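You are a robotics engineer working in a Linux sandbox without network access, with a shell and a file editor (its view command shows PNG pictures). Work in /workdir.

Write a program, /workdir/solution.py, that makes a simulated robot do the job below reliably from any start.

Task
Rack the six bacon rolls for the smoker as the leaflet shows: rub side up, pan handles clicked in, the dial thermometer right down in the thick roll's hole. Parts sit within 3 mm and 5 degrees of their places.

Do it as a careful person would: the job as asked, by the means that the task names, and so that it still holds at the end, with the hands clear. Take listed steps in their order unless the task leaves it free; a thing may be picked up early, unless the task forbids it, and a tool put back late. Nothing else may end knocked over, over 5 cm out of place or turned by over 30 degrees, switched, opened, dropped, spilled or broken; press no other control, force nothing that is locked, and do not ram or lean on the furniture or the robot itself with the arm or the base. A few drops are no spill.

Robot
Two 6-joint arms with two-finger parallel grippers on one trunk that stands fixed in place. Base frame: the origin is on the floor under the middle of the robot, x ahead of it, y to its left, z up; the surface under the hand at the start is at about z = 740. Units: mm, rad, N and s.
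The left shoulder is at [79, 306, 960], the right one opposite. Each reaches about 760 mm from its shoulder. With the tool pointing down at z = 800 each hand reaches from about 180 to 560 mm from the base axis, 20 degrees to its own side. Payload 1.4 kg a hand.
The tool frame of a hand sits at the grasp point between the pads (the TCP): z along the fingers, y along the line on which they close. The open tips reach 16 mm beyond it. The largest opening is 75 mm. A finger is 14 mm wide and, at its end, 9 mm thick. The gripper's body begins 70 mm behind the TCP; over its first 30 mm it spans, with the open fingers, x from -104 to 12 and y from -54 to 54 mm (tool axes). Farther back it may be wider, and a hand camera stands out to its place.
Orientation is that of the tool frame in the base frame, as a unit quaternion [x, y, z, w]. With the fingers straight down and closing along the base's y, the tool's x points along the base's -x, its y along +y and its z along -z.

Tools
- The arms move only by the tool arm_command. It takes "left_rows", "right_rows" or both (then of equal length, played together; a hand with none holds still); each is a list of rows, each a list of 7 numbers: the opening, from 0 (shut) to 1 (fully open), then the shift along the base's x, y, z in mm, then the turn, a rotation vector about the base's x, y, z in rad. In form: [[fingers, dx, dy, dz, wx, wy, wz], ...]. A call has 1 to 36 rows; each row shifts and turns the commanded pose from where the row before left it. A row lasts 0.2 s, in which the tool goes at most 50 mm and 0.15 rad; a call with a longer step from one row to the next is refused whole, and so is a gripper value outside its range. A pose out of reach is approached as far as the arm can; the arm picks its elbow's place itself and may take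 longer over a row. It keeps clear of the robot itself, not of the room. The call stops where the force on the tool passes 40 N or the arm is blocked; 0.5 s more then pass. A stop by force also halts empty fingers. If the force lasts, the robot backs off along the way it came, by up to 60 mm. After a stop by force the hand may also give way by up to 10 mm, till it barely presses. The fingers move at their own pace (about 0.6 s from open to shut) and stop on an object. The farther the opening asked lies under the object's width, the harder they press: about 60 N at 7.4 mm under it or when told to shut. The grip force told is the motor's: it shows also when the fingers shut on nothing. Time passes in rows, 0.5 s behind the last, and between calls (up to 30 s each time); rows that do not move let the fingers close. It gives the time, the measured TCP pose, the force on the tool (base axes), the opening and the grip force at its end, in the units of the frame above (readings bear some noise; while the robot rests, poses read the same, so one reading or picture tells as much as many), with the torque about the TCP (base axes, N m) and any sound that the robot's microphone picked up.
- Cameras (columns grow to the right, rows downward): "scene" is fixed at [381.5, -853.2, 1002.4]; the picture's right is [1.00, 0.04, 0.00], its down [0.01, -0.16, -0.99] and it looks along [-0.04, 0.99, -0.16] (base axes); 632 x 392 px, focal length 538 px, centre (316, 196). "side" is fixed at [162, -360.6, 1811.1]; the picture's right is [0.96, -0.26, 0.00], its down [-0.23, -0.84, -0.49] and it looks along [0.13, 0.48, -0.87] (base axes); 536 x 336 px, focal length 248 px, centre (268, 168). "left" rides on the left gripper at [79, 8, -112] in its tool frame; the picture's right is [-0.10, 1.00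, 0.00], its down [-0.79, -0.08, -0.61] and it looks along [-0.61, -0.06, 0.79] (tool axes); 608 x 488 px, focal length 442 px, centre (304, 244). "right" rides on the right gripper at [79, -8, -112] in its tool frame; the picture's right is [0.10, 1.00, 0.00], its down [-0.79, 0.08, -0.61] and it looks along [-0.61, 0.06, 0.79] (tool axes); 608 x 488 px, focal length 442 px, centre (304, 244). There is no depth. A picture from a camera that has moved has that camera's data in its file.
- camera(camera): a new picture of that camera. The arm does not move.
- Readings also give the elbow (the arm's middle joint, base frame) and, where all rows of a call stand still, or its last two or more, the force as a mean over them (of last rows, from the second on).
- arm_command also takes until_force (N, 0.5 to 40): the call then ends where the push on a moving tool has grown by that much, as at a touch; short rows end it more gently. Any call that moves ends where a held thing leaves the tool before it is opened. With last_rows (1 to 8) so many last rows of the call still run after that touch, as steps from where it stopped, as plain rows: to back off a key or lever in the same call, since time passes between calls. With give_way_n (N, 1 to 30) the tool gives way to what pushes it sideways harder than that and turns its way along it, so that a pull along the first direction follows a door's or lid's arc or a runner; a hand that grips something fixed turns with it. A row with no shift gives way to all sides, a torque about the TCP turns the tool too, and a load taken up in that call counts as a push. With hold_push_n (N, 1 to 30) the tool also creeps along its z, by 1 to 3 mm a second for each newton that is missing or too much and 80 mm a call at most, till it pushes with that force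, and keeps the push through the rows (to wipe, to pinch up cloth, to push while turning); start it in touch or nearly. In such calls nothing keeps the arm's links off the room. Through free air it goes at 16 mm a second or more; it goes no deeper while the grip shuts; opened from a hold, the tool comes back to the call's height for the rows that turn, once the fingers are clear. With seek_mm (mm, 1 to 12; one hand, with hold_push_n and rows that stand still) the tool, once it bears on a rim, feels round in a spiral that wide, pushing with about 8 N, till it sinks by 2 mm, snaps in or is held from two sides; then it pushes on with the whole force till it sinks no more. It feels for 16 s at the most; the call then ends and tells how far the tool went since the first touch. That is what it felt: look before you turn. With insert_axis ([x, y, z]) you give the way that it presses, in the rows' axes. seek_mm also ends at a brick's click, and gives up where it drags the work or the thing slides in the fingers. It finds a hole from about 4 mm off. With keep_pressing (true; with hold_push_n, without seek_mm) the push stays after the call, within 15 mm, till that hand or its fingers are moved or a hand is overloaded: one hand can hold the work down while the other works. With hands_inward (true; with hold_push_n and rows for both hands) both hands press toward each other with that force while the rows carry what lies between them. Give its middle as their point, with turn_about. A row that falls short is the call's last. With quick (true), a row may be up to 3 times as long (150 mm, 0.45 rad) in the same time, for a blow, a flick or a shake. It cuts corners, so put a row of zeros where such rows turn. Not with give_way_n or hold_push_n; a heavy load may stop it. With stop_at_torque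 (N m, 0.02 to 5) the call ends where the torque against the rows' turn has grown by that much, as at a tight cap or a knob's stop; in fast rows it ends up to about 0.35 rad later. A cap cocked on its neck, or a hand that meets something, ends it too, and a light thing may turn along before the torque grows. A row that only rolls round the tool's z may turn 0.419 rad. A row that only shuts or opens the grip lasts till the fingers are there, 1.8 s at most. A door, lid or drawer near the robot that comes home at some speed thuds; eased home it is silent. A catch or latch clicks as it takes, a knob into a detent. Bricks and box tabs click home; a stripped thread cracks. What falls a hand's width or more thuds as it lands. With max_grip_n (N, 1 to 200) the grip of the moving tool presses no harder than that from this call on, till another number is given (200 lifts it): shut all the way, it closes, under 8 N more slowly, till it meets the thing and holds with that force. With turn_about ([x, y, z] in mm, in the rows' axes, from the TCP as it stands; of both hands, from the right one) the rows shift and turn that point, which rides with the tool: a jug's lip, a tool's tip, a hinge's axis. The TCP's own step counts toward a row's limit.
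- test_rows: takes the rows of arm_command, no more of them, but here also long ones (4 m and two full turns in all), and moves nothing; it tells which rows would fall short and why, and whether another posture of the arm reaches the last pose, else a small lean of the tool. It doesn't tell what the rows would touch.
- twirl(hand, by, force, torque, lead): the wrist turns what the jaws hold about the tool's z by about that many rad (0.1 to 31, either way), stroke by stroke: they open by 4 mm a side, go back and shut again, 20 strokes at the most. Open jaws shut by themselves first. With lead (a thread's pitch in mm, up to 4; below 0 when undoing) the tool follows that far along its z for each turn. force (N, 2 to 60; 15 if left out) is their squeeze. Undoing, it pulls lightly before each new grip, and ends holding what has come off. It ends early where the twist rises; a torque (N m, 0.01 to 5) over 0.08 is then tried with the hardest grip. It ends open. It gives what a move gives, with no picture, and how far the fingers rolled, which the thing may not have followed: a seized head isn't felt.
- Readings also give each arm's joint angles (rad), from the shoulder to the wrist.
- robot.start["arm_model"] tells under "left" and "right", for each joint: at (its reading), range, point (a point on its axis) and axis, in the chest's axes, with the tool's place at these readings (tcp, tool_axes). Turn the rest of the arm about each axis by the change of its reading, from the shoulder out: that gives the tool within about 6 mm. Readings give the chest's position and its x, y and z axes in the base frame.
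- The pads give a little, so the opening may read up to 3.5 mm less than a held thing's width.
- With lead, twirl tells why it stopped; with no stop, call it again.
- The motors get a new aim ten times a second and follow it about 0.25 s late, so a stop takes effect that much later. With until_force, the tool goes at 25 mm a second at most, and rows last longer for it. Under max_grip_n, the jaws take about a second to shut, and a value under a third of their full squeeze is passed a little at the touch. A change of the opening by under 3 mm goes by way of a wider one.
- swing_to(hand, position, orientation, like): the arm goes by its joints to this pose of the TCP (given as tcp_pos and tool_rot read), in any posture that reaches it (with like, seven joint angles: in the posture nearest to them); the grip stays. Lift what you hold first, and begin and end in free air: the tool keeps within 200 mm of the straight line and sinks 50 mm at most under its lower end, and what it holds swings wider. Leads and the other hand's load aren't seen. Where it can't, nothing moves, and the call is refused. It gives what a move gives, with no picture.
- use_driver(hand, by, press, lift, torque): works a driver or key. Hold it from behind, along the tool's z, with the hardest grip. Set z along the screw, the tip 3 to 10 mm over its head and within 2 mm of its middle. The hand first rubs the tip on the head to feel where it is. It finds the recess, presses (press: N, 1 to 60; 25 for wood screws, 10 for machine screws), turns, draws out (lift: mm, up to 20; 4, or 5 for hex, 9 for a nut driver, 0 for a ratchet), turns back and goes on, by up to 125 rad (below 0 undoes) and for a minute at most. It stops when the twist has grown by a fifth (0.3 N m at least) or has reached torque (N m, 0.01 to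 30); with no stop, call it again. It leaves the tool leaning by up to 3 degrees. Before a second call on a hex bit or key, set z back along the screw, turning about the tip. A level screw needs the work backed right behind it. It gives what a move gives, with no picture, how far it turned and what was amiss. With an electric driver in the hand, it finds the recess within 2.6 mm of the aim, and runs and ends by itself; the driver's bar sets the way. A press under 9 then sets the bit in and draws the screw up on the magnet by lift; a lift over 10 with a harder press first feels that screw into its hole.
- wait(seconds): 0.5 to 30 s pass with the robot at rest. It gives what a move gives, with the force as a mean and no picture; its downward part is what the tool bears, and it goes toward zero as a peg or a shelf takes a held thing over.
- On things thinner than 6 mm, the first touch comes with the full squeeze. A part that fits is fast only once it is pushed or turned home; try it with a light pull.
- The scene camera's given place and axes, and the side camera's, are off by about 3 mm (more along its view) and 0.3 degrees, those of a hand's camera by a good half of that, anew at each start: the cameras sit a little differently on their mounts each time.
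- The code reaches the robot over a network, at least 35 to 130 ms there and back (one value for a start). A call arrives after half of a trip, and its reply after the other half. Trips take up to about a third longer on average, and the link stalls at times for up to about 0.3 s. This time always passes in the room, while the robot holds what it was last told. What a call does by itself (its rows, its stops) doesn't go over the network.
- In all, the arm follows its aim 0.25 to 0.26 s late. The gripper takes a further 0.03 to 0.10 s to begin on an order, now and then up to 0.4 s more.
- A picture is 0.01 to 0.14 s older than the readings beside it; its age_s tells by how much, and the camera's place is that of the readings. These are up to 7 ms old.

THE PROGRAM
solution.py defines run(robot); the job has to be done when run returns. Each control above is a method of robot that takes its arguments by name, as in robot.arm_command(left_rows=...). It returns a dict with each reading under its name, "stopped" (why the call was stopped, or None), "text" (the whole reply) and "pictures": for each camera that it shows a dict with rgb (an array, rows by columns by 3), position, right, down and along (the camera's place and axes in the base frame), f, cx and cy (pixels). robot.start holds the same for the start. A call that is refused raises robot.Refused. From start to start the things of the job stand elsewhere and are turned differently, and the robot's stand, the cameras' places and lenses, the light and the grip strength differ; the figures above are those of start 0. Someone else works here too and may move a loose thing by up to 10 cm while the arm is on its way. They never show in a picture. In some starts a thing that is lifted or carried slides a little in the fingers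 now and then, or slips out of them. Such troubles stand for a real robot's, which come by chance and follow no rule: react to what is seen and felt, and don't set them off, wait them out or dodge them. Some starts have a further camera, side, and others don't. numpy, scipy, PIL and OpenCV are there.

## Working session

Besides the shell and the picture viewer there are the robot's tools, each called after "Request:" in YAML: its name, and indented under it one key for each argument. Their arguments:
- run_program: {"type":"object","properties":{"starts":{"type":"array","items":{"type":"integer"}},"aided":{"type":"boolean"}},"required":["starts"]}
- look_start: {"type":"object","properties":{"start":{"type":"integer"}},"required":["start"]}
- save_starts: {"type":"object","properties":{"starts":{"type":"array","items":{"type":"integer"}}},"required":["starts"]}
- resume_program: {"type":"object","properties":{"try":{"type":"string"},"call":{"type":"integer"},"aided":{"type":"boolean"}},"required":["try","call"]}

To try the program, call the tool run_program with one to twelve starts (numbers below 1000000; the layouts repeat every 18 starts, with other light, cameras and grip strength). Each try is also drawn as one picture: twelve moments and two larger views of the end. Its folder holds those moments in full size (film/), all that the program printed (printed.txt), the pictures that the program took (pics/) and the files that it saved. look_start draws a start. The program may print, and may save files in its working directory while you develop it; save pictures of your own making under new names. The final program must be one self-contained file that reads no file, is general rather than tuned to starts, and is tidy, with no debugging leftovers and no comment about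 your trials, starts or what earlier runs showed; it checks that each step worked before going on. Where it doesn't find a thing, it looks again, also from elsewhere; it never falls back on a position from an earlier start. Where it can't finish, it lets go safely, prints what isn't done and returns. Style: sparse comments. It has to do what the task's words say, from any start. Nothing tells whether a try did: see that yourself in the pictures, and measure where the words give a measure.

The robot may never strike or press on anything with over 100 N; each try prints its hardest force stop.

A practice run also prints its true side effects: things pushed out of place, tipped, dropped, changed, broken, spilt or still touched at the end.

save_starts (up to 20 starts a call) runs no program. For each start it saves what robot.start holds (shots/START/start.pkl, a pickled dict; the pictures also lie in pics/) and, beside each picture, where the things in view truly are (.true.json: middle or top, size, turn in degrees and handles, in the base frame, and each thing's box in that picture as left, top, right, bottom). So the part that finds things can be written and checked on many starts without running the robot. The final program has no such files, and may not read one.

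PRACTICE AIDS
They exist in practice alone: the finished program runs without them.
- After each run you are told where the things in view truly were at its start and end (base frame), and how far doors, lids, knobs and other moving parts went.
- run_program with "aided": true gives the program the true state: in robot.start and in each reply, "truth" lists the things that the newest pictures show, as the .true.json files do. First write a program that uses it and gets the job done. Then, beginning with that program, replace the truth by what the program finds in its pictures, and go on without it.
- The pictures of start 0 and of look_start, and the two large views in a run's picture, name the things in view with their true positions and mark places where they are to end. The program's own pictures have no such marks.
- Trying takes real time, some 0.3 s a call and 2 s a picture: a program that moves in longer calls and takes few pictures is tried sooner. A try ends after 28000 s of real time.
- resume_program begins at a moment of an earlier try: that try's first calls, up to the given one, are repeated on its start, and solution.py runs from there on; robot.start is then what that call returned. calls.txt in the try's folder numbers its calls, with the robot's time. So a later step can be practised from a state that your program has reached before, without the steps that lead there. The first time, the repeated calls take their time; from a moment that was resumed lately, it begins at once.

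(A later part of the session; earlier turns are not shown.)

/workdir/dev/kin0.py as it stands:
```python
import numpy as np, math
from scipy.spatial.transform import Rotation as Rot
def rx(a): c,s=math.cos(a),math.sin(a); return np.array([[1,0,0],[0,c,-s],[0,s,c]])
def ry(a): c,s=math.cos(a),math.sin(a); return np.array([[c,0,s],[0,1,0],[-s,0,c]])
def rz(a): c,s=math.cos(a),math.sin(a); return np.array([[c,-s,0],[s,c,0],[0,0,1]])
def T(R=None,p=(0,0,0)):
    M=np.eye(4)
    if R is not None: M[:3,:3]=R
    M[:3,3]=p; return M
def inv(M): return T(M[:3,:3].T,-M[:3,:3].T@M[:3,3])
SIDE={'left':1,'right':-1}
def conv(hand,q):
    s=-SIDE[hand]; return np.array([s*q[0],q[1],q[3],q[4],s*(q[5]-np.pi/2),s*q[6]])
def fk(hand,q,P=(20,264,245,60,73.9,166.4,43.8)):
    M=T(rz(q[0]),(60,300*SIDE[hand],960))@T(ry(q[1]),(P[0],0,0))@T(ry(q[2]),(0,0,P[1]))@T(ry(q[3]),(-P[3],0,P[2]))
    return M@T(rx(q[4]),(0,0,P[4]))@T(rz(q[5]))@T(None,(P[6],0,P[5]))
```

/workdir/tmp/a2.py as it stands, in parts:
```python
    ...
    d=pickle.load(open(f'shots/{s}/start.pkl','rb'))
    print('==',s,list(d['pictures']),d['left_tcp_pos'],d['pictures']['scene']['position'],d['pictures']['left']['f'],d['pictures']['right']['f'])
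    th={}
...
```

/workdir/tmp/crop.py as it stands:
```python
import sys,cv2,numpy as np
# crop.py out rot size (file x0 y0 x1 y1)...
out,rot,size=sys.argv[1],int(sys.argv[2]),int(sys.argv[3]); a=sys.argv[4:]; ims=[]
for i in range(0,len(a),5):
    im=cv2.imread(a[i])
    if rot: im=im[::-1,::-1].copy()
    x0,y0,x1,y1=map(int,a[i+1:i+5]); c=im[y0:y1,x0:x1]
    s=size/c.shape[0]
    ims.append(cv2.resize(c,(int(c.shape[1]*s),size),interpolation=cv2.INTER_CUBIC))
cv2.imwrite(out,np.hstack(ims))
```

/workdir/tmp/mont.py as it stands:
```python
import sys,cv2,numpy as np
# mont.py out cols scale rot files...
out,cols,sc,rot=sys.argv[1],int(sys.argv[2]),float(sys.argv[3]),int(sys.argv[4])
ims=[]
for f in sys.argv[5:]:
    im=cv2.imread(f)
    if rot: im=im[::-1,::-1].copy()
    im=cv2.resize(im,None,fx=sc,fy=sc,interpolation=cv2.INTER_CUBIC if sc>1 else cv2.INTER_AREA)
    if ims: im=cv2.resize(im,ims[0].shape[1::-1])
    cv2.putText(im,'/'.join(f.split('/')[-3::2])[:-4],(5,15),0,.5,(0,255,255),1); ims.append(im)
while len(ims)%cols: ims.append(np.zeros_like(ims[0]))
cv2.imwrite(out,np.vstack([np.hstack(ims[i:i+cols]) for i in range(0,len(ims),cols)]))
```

View /workdir/tmp/m.png

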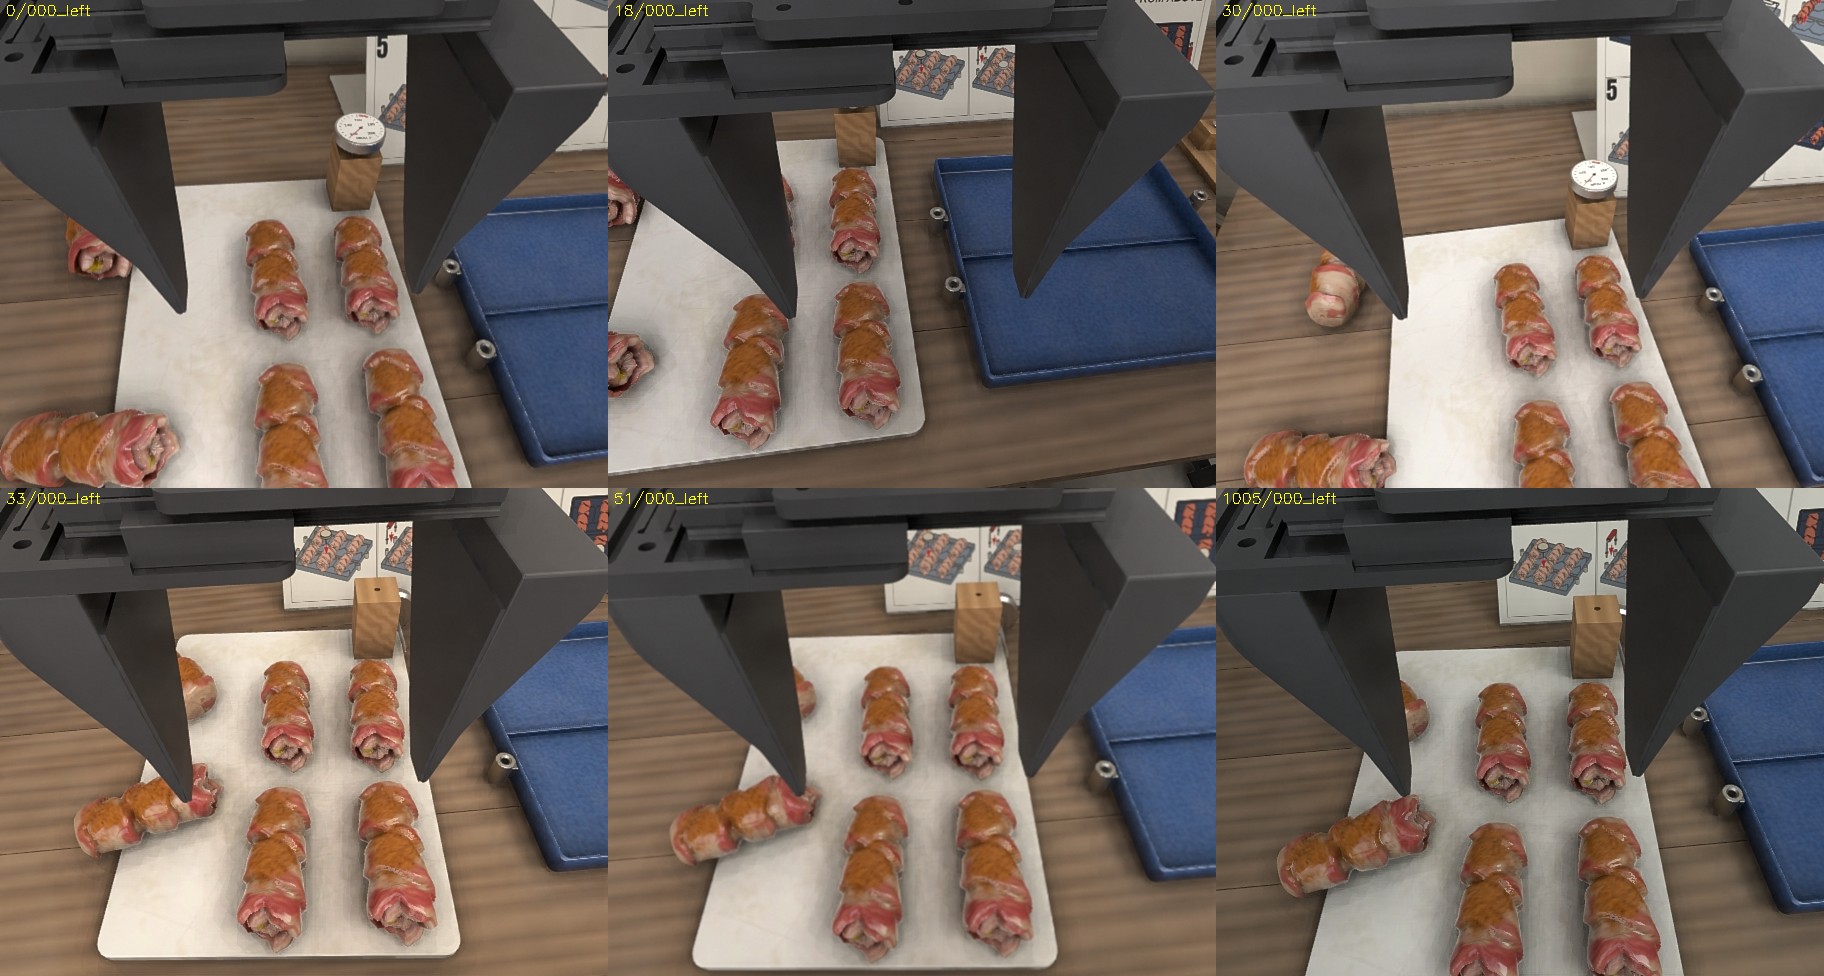

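```bash
cd /workdir; grep -ho '{"name": "[^"]*"' shots/*/pics/*.true.json | sort | uniq -c; python3 - <<'E'
import json,glob
for f in glob.glob('shots/34/pics/*.true.json'):
    for t in json.load(open(f))['things']:
        if 'tilt' not in t: print(f,t)
E
cat >> dev/kin0.py <<'E'
QLO=np.array([-2.58,-1.536,0.035,-1.536,-1.536,-2.059]); QHI=np.array([2.58,2.059,3.054,1.536,1.536,2.059])
def ik(hand,M):
    R=M[:3,:3]; W=M[:3,3]-43.8*R[:,0]-166.4*R[:,2]-(60,300*SIDE[hand],960)
    q1=math.atan2(W[1],W[0]); A=rz(-q1)@R
    q5=-math.asin(A[1,2]); s=math.atan2(A[0,2],A[2,2])%(2*np.pi); q6=math.atan2(A[1,0],A[1,1])
    r=math.hypot(W[0],W[1])-20-73.9*math.sin(s); z=W[2]-73.9*math.cos(s)
    L1,L2=264,math.hypot(245,60); c=(r*r+z*z-L1*L1-L2*L2)/(2*L1*L2)
    if abs(c)>1: return None
    e=math.acos(c); q2=math.atan2(r,z)-math.atan2(L2*math.sin(e),L1+L2*c); q3=e+math.atan2(60,245)
    q=np.array([q1,q2,q3,s-q2-q3,q5,q6])
    return q if np.all(q>QLO) and np.all(q<QHI) else None
DOWN=np.diag([-1.,1,-1])
CAM={'left':T(np.array([[-0.098,-0.787,-0.609],[0.995,-0.077,-0.060],[0,-0.612,0.791]]),(78.9,8,-112)),
     'right':T(np.array([[0.098,-0.787,-0.609],[0.995,0.077,0.060],[0,-0.612,0.791]]),(78.9,-7.5,-112.8))}
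E
cat > dev/explore_head.py <<'E'
import pickle
class Bot:
    def __init__(s,robot):
        s.robot=robot; s.r=robot.start; s.log=[]; s.shots=[]
        s.cmd={h:s.read(h) for h in SIDE}; s.g={h:1.0 for h in SIDE}
    def read(s,h): return T(Rot.from_quat(s.r[h+'_tool_rot']).as_matrix(),s.r[h+'_tcp_pos'])
    def q(s,h): return conv(h,s.r[h+'_joint angles'])
    def rows(s,h,rows,**kw):
        r=s.robot.arm_command(**{h+'_rows':[[float(x) for x in row] for row in rows]},**kw); s.r=r
        s.log.append((h,np.array(rows),kw,{k:v for k,v in r.items() if k!='pictures'}))
        ex=[l for l in r['text'].split('\n') if not l.startswith(('left_','right_','chest','time','left joints','right joints'))]
        if ex: print('   ',ex)
        return r
    def path(s,h,Ms,step=35,still=0,**kw):
        rows=[]; A=s.read(h) if s.cmd[h] is None else s.cmd[h]
        for M in Ms:
            dp=M[:3,3]-A[:3,3]; dw=Rot.from_matrix(M[:3,:3]@A[:3,:3].T).as_rotvec()
            n=int(max(1,np.ceil(np.linalg.norm(dp)/step),np.ceil(np.linalg.norm(dw)/0.13)))
            rows+=[[s.g[h],*(dp/n),*(dw/n)]]*n; A=M
        rows+=[[s.g[h],0,0,0,0,0,0]]*still
        for i in range(0,len(rows),36): s.rows(h,rows[i:i+36],**kw)
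        s.cmd[h]=None
        E=s.read(h); print(h,'err',np.round(E[:3,3]-A[:3,3],1),np.round(np.degrees(Rot.from_matrix(E[:3,:3]@A[:3,:3].T).as_rotvec()),1),'F',s.r[h+'_ft_force'],s.r[h+'_gripper_width'],s.r[h+'_gripper_force'])
    def go(s,h,M,**kw): s.path(h,[M],**kw)
    def goq(s,h,M,lift=0,**kw):
        q0=s.q(h); q1=ik(h,M); n=int(np.ceil(np.abs(q1-q0).max()/0.1))+1
        Ms=[]
        for t in np.linspace(0,1,n+1)[1:]:
            N=fk(h,q0+(q1-q0)*t); U=N.copy(); U[2,3]+=lift*4*t*(1-t)
            Ms.append(U if ik(h,U) is not None else N)
        s.path(h,Ms,step=48,**kw)
    def grip(s,h,g,**kw):
        s.g[h]=g; s.rows(h,[[g,0,0,0,0,0,0]]*3,**kw); print('grip',s.r[h+'_gripper_width'],s.r[h+'_gripper_force'])
    def shot(s,c,tag=''):
        r=s.robot.camera(camera=c); p=dict(r['pictures'][c]); p['cam']=c; p['tag']=tag; p['truth']=r.get('truth')
        p['r']={k:v for k,v in s.r.items() if k not in('pictures','truth','text')}; s.shots.append(p); return p
    def save(s): pickle.dump({'start':s.robot.start,'log':s.log,'shots':s.shots},open('data.pkl','wb'))
def look_pose(h,target,az,el,dist,pix=(304,150)):
    """tool pose with the target at a pixel; az: heading of the view, el: how steep."""
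    R=rz(az)@ry(el-np.pi/2)@DOWN
    C=T(R)@CAM[h]; d=np.array([(pix[0]-304)/442.2,(pix[1]-244)/442.2,1]); d/=np.linalg.norm(d)
    return T(R,np.array(target)-C[:3,:3]@d*dist-C[:3,3])
def things(robot,name): return [t for t in (robot.start['truth']['things'] if isinstance(robot.start['truth'],dict) else robot.start['truth']) if name in t['name']]
E
cat > tmp/x.py <<'E'
def run(robot):
    b=Bot(robot); print(type(robot.start['truth']))
    D=np.radians
    def views(h,target,lst,tag):
        for az,el,dist in lst:
            M=look_pose(h,target,D(az),D(el),dist)
            q=ik(h,M)
            if q is None or q[2]<0.45 or M[2,3]<850 or M[0,3]<170: print('skip',tag,az,el,dist); continue
            b.goq(h,M,lift=15,still=2); b.shot(h,tag)
    try:
        for i in range(5): b.rows('right',[[1,1,0,0,0,0,0]]); print(b.r['right_tcp_pos'])
        for i in range(5): b.rows('right',[[1,0,0,1,0,0,0]]); print(b.r['right_tcp_pos'])
        for i in range(5): b.rows('right',[[1,0,0,-1,0,0,0]]); print(b.r['right_tcp_pos'])
        for i in range(3): b.rows('right',[[1,0,0,0,0,0,0]]); print(b.r['right_tcp_pos'])
        b.cmd['right']=None
        views('right',(350,-310,760),[(0,95,380),(0,100,300),(45,95,350),(90,95,350),(90,80,300),(-45,95,350),(-90,95,350),(-90,80,300),(0,75,280)],'racks')
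        views('right',(417,-308,760),[(0,90,230),(0,70,250),(60,85,240),(-60,85,240)],'rack')
        views('right',(511,-230,800),[(0,90,200),(0,65,200),(50,75,200),(90,80,200),(-40,75,200)],'handle')
        views('right',(365,-98,760),[(90,80,220),(45,80,220),(0,85,220)],'socket')
        b.goq('left',T(DOWN,(280,450,960)))
        views('right',(365,42,755),[(30,95,380),(60,90,380),(90,85,380),(0,95,340),(45,75,300)],'pan')
        b.goq('right',T(DOWN,(300,-350,960)))
        views('left',(365,42,755),[(-30,95,380),(-60,90,380),(-90,85,380),(0,95,340),(-45,75,300)],'pan')
        views('left',(365,182,760),[(-90,80,220),(-45,80,220),(0,85,220)],'socket')
        views('left',(350,345,765),[(0,95,380),(-45,95,350),(-90,95,330),(45,95,350),(90,95,330)],'rolls')
        views('left',(417,424,773),[(0,95,210),(0,70,220),(50,85,210),(90,85,210),(-50,85,210),(-90,85,210)],'thick')
        views('left',(415,341,768),[(0,95,210),(0,70,220),(90,85,210),(-90,85,210)],'slim')
        views('left',(515,256,830),[(0,90,200),(0,60,200),(-60,70,200),(60,80,200)],'therm')
    finally: b.save()
E
cat dev/kin0.py dev/explore_head.py tmp/x.py > solution.py
```

```text
     96 {"name": "blue drip pan"
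     96 {"name": "dial meat thermometer"
     88 {"name": "rack board"
    192 {"name": "red pan handle"
    480 {"name": "slim bacon roll"
      4 {"name": "smoker lid"
     96 {"name": "thick bacon roll"
     96 {"name": "white meat board"
    192 {"name": "wire cradle rack"
shots/34/pics/000_side.true.json {'name': 'smoker lid', 'centre': [111.0, 899.0, 872.0], 'handles': [[110.0, 730.0, 934.0]], 'moves': 'turns', 'axis': [-1.0, 0.0, 0.0], 'pivot': [110.0, 1153.0, 866.0], 'now': -0.0, 'shut_open': [0.0, 102.0], 'box': [277, 152, 410, 286]}
shots/34/pics/000_scene.true.json {'name': 'smoker lid', 'centre': [111.0, 899.0, 872.0], 'handles': [[110.0, 730.0, 934.0]], 'moves': 'turns', 'axis': [-1.0, 0.0, 0.0], 'pivot': [110.0, 1153.0, 866.0], 'now': -0.0, 'shut_open': [0.0, 102.0], 'box': [82, 109, 172, 151]}
shots/34/pics/000_right.true.json {'name': 'smoker lid', 'centre': [111.0, 899.0, 872.0], 'handles': [[110.0, 730.0, 934.0]], 'moves': 'turns', 'axis': [-1.0, 0.0, 0.0], 'pivot': [110.0, 1153.0, 866.0], 'now': -0.0, 'shut_open': [0.0, 102.0]}
shots/34/pics/000_left.true.json {'name': 'smoker lid', 'centre': [111.0, 899.0, 872.0], 'handles': [[110.0, 730.0, 934.0]], 'moves': 'turns', 'axis': [-1.0, 0.0, 0.0], 'pivot': [110.0, 1153.0, 866.0], 'now': -0.0, 'shut_open': [0.0, 102.0]}
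```

Request:
run_program:
  starts: [4]
  aided: true

```text
start 4: the program ran to its end; ended at 145 s after 90 calls; force stops 0; side effects: none; picture: runs/005_start4/film.png
truly, at the start (base frame, mm): blue drip pan middle [365.0, 42.0, 755.0], turned -90.0 degrees; wire cradle rack middle [279.0, -311.0, 763.0], turned -89.0 degrees; wire cradle rack middle [417.0, -308.0, 763.0], turned -89.0 degrees; slim bacon roll middle [285.0, 416.0, 768.0], turned -70.0 degrees; slim bacon roll middle [276.0, 342.0, 768.0], turned -92.0 degrees; slim bacon roll middle [281.0, 260.0, 768.0], turned -88.0 degrees; slim bacon roll middle [415.0, 262.0, 768.0], turned -91.0 degrees; slim bacon roll middle [415.0, 341.0, 768.0], turned -86.0 degrees; thick bacon roll middle [417.0, 424.0, 773.0], turned -90.0 degrees; dial meat thermometer middle [515.0, 256.0, 798.0], turned -89.0 degrees; red pan handle middle [511.0, -230.0, 795.0], turned 1.0 degrees; red pan handle middle [515.0, -380.0, 795.0], turned 1.0 degrees; rack board middle [377.0, -309.0, 758.0], turned -89.0 degrees; white meat board middle [378.0, 344.0, 780.0], turned -89.0 degrees
truly, at the end (base frame, mm): blue drip pan middle [365.0, 42.0, 755.0], turned -90.0 degrees; wire cradle rack middle [279.0, -311.0, 763.0], turned -89.0 degrees; wire cradle rack middle [417.0, -308.0, 763.0], turned -89.0 degrees; slim bacon roll middle [285.0, 416.0, 768.0], turned -70.0 degrees; slim bacon roll middle [276.0, 342.0, 768.0], turned -92.0 degrees; slim bacon roll middle [281.0, 260.0, 768.0], turned -88.0 degrees; slim bacon roll middle [415.0, 262.0, 768.0], turned -91.0 degrees; slim bacon roll middle [415.0, 341.0, 768.0], turned -86.0 degrees; thick bacon roll middle [417.0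, 424.0, 773.0], turned -90.0 degrees; dial meat thermometer middle [515.0, 256.0, 798.0], turned -89.0 degrees; red pan handle middle [511.0, -230.0, 795.0], turned 1.0 degrees; red pan handle middle [515.0, -380.0, 795.0], turned 1.0 degrees; white meat board middle [378.0, 344.0, 780.0], turned -89.0 degrees; rack board middle [377.0, -309.0, 758.0], turned -89.0 degrees; leaflet middle [670.0, -1.0, 873.0], turned -87.0 degrees; plywood work board middle [562.0, 11.0, 586.0], turned -93.0 degrees
 0.  2.1] [ 0.4 -0.1  0. ] F [-1.1, 0.2, -0.3] 74.9 0.0
right err [ 1.7  0.2 -1.4] [ 0.  -0.1 -0.3] F [1.2, -0.4, 0.3] 74.9 0.0
right err [-3.6 -0.1  1.4] [ 0.2 -0.5  0.5] F [-0.4, -0.6, -0.7] 74.9 0.0
right err [ 1.2 -0.4 -1.7] [ 0.1  0.3 -0.3] F [-1.3, -0.1, -0.3] 74.9 0.1
right err [ 1.9 -1.   1.3] [-0.2 -0.1 -0.4] F [-1.4, 0.7, 0.3] 74.9 0.1
right err [-1.7  1.2 -1.7] [ 0.  -0.3  0.6] F [-2.6, -0.8, -0.1] 74.9 0.1
right err [ 1.3 -0.7  0.1] [-0.2 -0.3 -0.3] F [-3.0, -0.4, -1.1] 74.9 0.1
right err [-0.8  1.2 -0.7] [-0.1  0.5  0.3] F [1.4, -0.3, -0.8] 74.9 0.0
right err [0.8 0.3 0.5] [ 0.1 -0.1 -0.5] F [-2.6, -0.6, 0.0] 74.9 0.1
right err [-1.6 -0.4  0.2] [ 0.4 -0.   0.2] F [0.1, 0.0, -0.9] 74.9 0.0
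right err [ 0.9 -0.9 -0.1] [0.4 0.3 0.2] F [-0.2, 0.7, 0.3] 74.9 0.0
skip socket 90 80 220
skip socket 45 80 220
skip socket 0 85 220
left err [-2.  -1.   1.3] [0.3 0.  0.2] F [-0.2, -0.1, 0.8] 75.1 0.1
skip pan 30 95 380
right err [-0.   1.7 -0.1] [ 0.3 -0.2 -0.4] F [0.1, 0.2, 0.8] 74.9 0.0
right err [-0.  -0.9  0.4] [-0.1 -0.   0.2] F [0.3, -0.2, 0.0] 74.9 0.1
skip pan 0 95 340
right err [0.6 0.1 0. ] [0.  0.2 0.2] F [1.0, 0.3, 0.5] 74.9 0.0
right err [-1.1 -0.3  0.8] [-0.2 -0.3 -0.2] F [1.0, 0.3, -0.1] 74.9 0.1
skip pan -30 95 380
left err [ 2.1 -0.6  1.1] [-0.5  0.  -0.3] F [-1.4, 1.2, -1.1] 75.1 0.0
left err [-0.6  1.6 -0.6] [0.5 0.  0.2] F [-1.2, -0.3, -0.1] 75.1 0.0
left err [ 0.3  0.6 -1.3] [-0.1 -0.1 -0.3] F [0.8, -0.5, 0.9] 75.1 0.0
left err [-1.   0.5  1.1] [-0.3  0.2  0.3] F [-0.3, -1.0, 0.0] 75.1 0.0
skip socket -90 80 220
skip socket -45 80 220
skip socket 0 85 220
left err [ 1.   0.4 -1.7] [ 0.2 -0.2 -0. ] F [0.7, 0.7, -1.3] 75.1 0.0
left err [-1.  -0.5  1.4] [-0.  -0.2  0. ] F [0.1, 0.3, -0.1] 75.1 0.0
left err [ 0.7 -0.4 -0.9] [ 0.1 -0.1  0.2] F [0.2, 0.2, -0.2] 75.1 0.1
left err [ 0.3 -0.1  0.8] [-0.2  0.1 -0.6] F [-0.2, 0.7, -0.6] 75.1 0.1
left err [-2.1  1.  -0.6] [ 0.2 -0.1 -0.1] F [-0.4, -0.3, 0.7] 75.1 0.1
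left err [ 3.7 -1.2  0.5] [-0.2  0.   0.6] F [0.4, 0.2, -0.4] 75.1 0.2
skip thick 0 70 220
skip thick 50 85 210
skip thick 90 85 210
skip thick -50 85 210
skip thick -90 85 210
skip slim 0 95 210
skip slim 0 70 220
skip slim 90 85 210
skip slim -90 85 210
left err [-1.6  1.9  2. ] [ 0.2  0.2 -0.5] F [1.5, -1.1, 0.9] 75.1 0.1
left err [-1.5 -1.8 -3. ] [-0.1  0.2 -0.3] F [1.4, 0.2, 0.0] 75.1 0.1
left err [ 1.5 -0.2  0.9] [-0.3 -0.5  0.6] F [-0.4, -0.4, 0.2] 75.1 0.0
left err [-0.9  0.9 -0.2] [-0.5 -0.1 -0.3] F [0.3, -0.2, 0.2] 75.1 0.1
```

```bash
cd /workdir; head -24 runs/005_start4/printed.txt; ls runs/005_start4 runs/005_start4/pics | grep -v json | tr '\n' ' '; python3 tmp/mont.py tmp/m.png 4 0.8 1 $(ls runs/005_start4/pics/*right.png | grep -v 000_ | head -16)
```

```text
<class 'list'>
[315.1, -352.8, 970.6]
[316.6, -353.1, 970.7]
[316.6, -353.1, 970.7]
[318.5, -353.3, 970.7]
[318.9, -353.4, 971.2]
[318.8, -353.2, 971.3]
[319.0, -352.8, 973.5]
[319.3, -353.3, 973.8]
[319.4, -353.3, 973.8]
[320.0, -353.3, 975.8]
[319.8, -353.5, 975.8]
[318.6, -353.7, 974.6]
[318.2, -353.7, 973.7]
[318.7, -353.5, 972.2]
[318.4, -353.0, 970.8]
[318.3, -352.9, 970.9]
[318.3, -352.9, 970.9]
[318.3, -352.9, 970.9]
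right err [ 1.6 -0.1  0.4] [-0.1 -0.3  0.2] F [0.9, 0.2, 0.5] 74.9 0.0
right err [-0.9  0.7 -0.7] [ 0.1 -0.  -0.1] F [0.0, -0.8, 1.0] 74.9 0.1
right err [ 1.6  0.1 -1. ] [-0.2  0.3 -0.5] F [1.6, 0.1, -0.1] 74.9 0.1
right err [-1.3  0.6  0.4] [0.1 0.  0.2] F [-0.4, 0.4, -0.9] 74.9 0.1
right err [-0.  -1.9  3. ] [-0.3  0.1  0.3] F [0.9, 0.4, 0.9] 74.9 0.0
runs/005_start4: calls.txt data.pkl film film.png pics printed.txt solution.py  runs/005_start4/pics: 000_left.png 000_right.png 000_scene.png 000_side.png 022_right.png 025_right.png 027_right.png 030_right.png 032_right.png 035_right.png 037_right.png 039_right.png 042_right.png 044_right.png 047_right.png 049_right.png 052_right.png 054_right.png 057_right.png 059_right.png 062_right.png 065_right.png 069_right.png 071_right.png 074_right.png 078_left.png 080_left.png 083_left.png 085_left.png 088_left.png 090_left.png 092_left.png 095_left.png 098_left.png 100_left.png 103_left.png 105_left.png 108_left.png 110_left.png 
```

View /workdir/tmp/m.png

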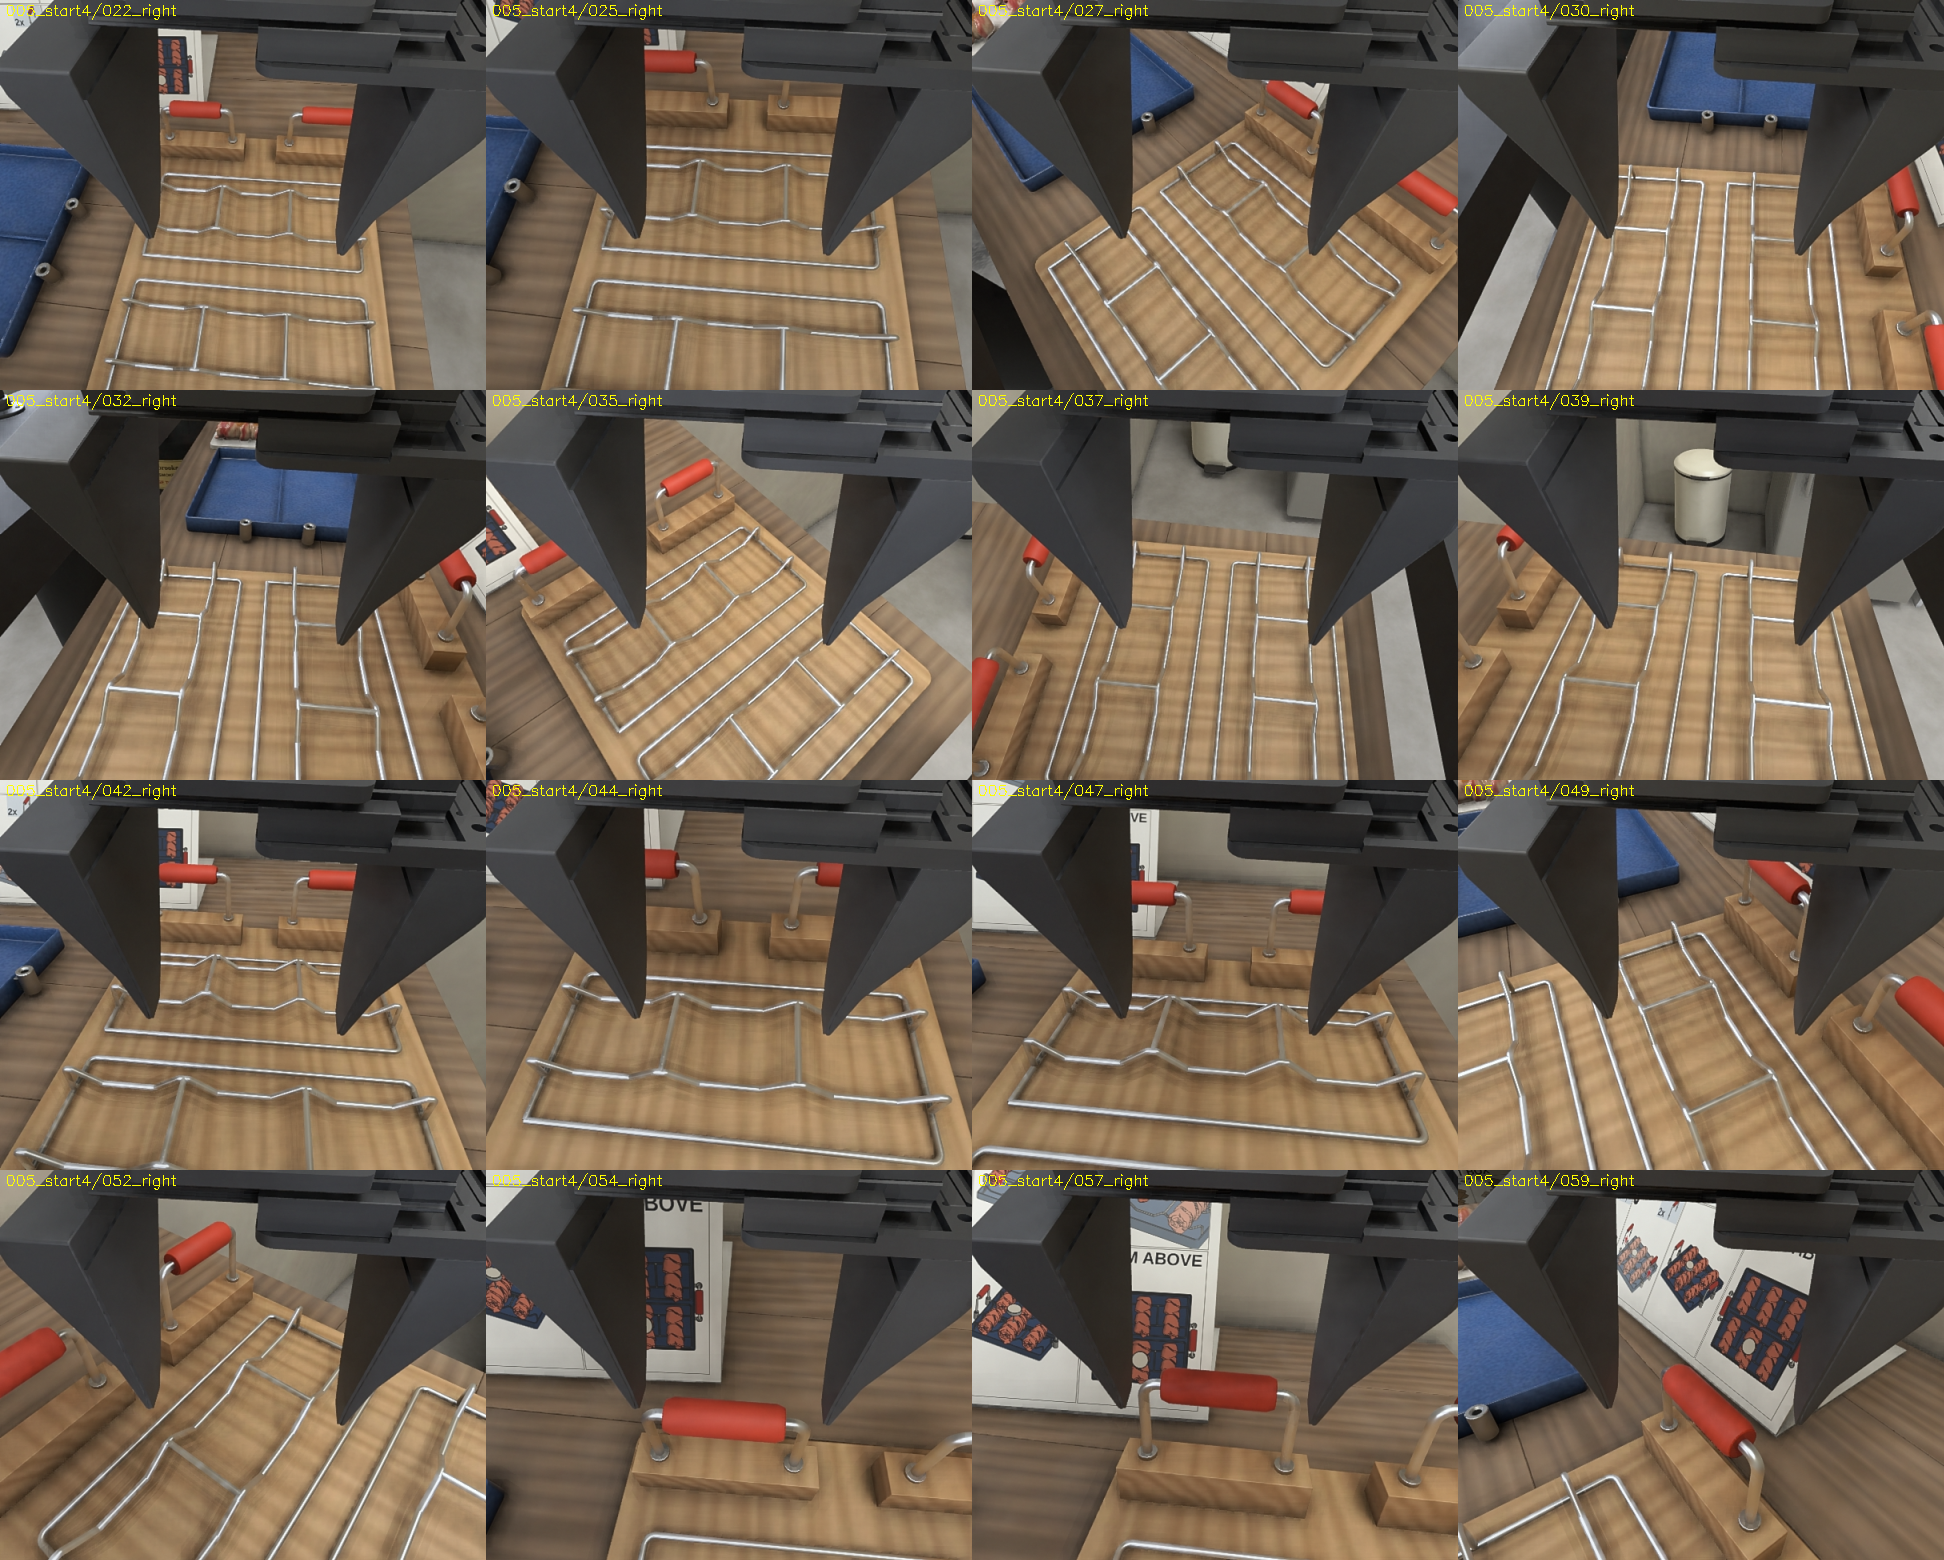

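```bash
cd /workdir; python3 tmp/mont.py tmp/m.png 4 0.8 1 $(ls runs/005_start4/pics/*.png | grep -v 000_ | tail -16)
```

```text
(no output)
```

View /workdir/tmp/m.png

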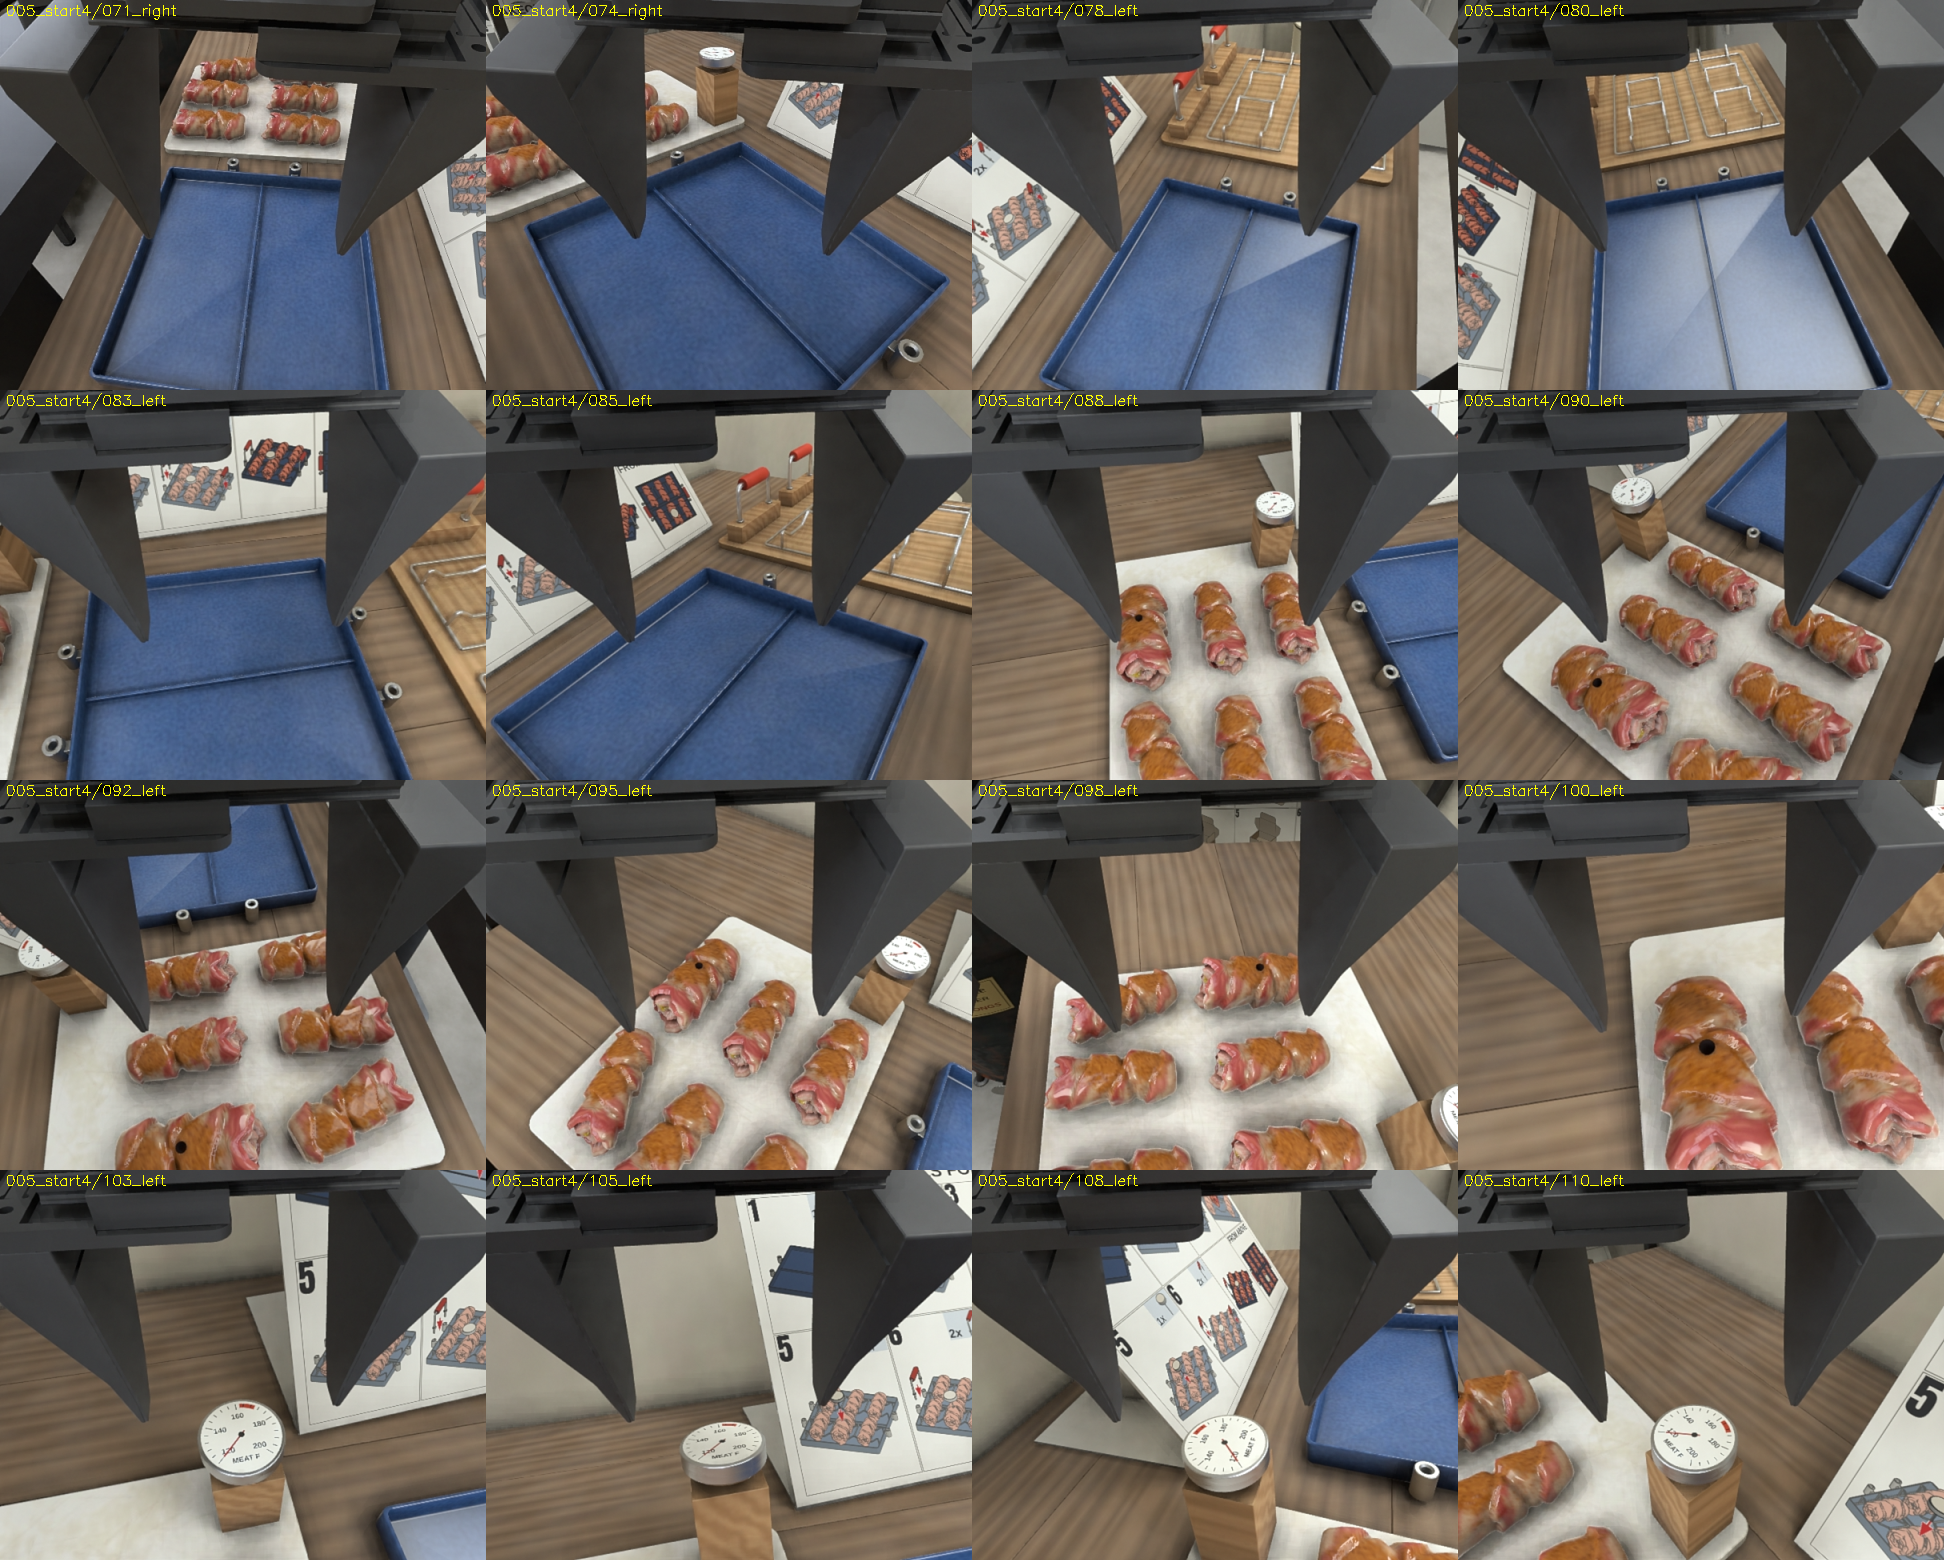

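```bash
cd /workdir; cat > dev/util.py <<'E'
import sys,pickle,cv2,numpy as np
sys.path.insert(0,'/workdir/dev')
from kin0 import *
np.set_printoptions(precision=2,suppress=True,linewidth=170)
def camT(p):
    R=np.c_[p['right'],p['down'],p['along']]; u,_,v=np.linalg.svd(R); return T(u@v,p['position'])
def proj(C,X,p):
    Y=(np.asarray(X,float)-C[:3,3])@C[:3,:3]
    return Y[...,:2]/np.maximum(Y[...,2:],1)*p['f']+(p['cx']-.5,p['cy']-.5)
def tf(M,X): return np.asarray(X,float)@M[:3,:3].T+M[:3,3]
def rect(x,y,z): return np.array([[-x,-y,z],[x,-y,z],[x,y,z],[-x,y,z],[-x,-y,z]],float)
def draw(im,uv,col=(0,255,0),sc=1):
    cv2.polylines(im,[np.round(np.clip((uv+.5)*sc-.5,-1e4,1e4)*16).astype(np.int32)],False,col,1,cv2.LINE_AA,4)
def bgr(p,sc=1):
    im=np.ascontiguousarray(p['rgb'][...,::-1])
    return im if sc==1 else cv2.resize(im,None,fx=sc,fy=sc,interpolation=cv2.INTER_CUBIC)
def mont(ims,cols,out='/workdir/tmp/m.png',sc=1,rot=True,labels=None):
    o=[]
    for i,im in enumerate(ims):
        im=im[::-1,::-1].copy() if rot else im.copy()
        if sc!=1: im=cv2.resize(im,None,fx=sc,fy=sc,interpolation=cv2.INTER_AREA if sc<1 else cv2.INTER_CUBIC)
        cv2.putText(im,str(labels[i]) if labels is not None else str(i),(4,16),0,.55,(0,255,255),1); o.append(im)
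    while len(o)%cols: o.append(np.zeros_like(o[0]))
    cv2.imwrite(out,np.vstack([np.hstack(o[i:i+cols]) for i in range(0,len(o),cols)]))
def se3(v): return T(Rot.from_rotvec(v[3:]).as_matrix(),v[:3])
def vec(M): return np.r_[M[:3,3],Rot.from_matrix(M[:3,:3]).as_rotvec()]
def vecd(M): return np.r_[M[:3,3],np.degrees(Rot.from_matrix(M[:3,:3]).as_rotvec())]
E
cat > tmp/f.py <<'E'
import sys; sys.path.insert(0,'dev')
from util import *
d=pickle.load(open('runs/005_start4/data.pkl','rb'))
S=d['shots']; ims=[]; idx=[0,3,7,10,19,20,22,23,25]
for i in idx:
    p=S[i]; C=camT(p); im=bgr(p)
    L=[tf(T(None,(365,42,740)),rect(123,125,z)) for z in (0,18)]+[tf(T(rz(np.radians(1)),c),rect(55,119,0)) for c in [(279,-311,752),(417,-308,752)]]
    L+=[tf(T(rz(np.radians(1)),(377,-309,750)),rect(165,140,0)),tf(T(rz(np.radians(1)),(378,344,750)),rect(165,122.5,0))]
    for l in L: draw(im,proj(C,l,p))
    ims.append(im)
mont(ims,3,labels=idx,sc=.8)
E
python3 tmp/f.py
```

```text
(no output)
```

View /workdir/tmp/m.png

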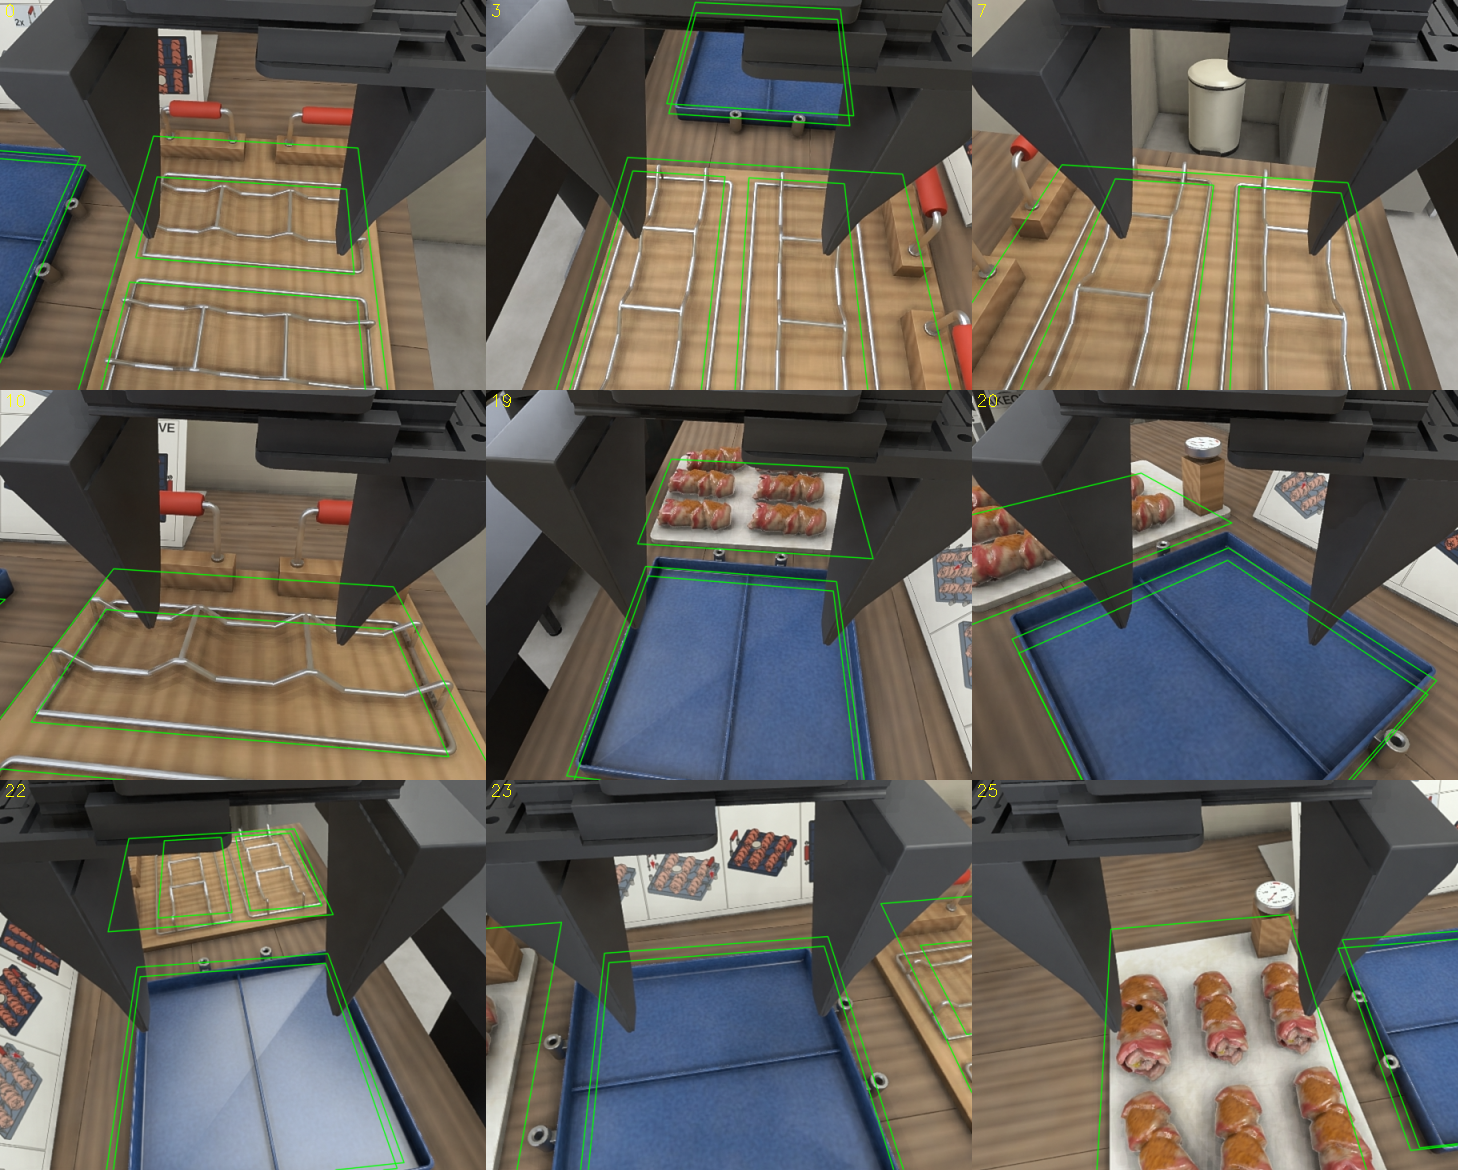

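```bash
cd /workdir; P=runs/005_start4/pics; python3 tmp/crop.py tmp/m1.png 1 420 $P/074_right.png 430 320 608 488 $P/059_right.png 0 160 200 370 $P/108_left.png 400 250 608 440 $P/083_left.png 30 200 200 488; python3 tmp/crop.py tmp/m2.png 1 420 $P/057_right.png 170 230 450 440 $P/059_right.png 210 220 430 488 $P/044_right.png 380 200 608 488; python3 - <<'E'
import cv2,numpy as np
a,b=cv2.imread('tmp/m1.png'),cv2.imread('tmp/m2.png'); w=max(a.shape[1],b.shape[1])
cv2.imwrite('tmp/m.png',np.vstack([np.pad(x,((0,0),(0,w-x.shape[1]),(0,0))) for x in (a,b)]))
E
```

```text
(no output)
```

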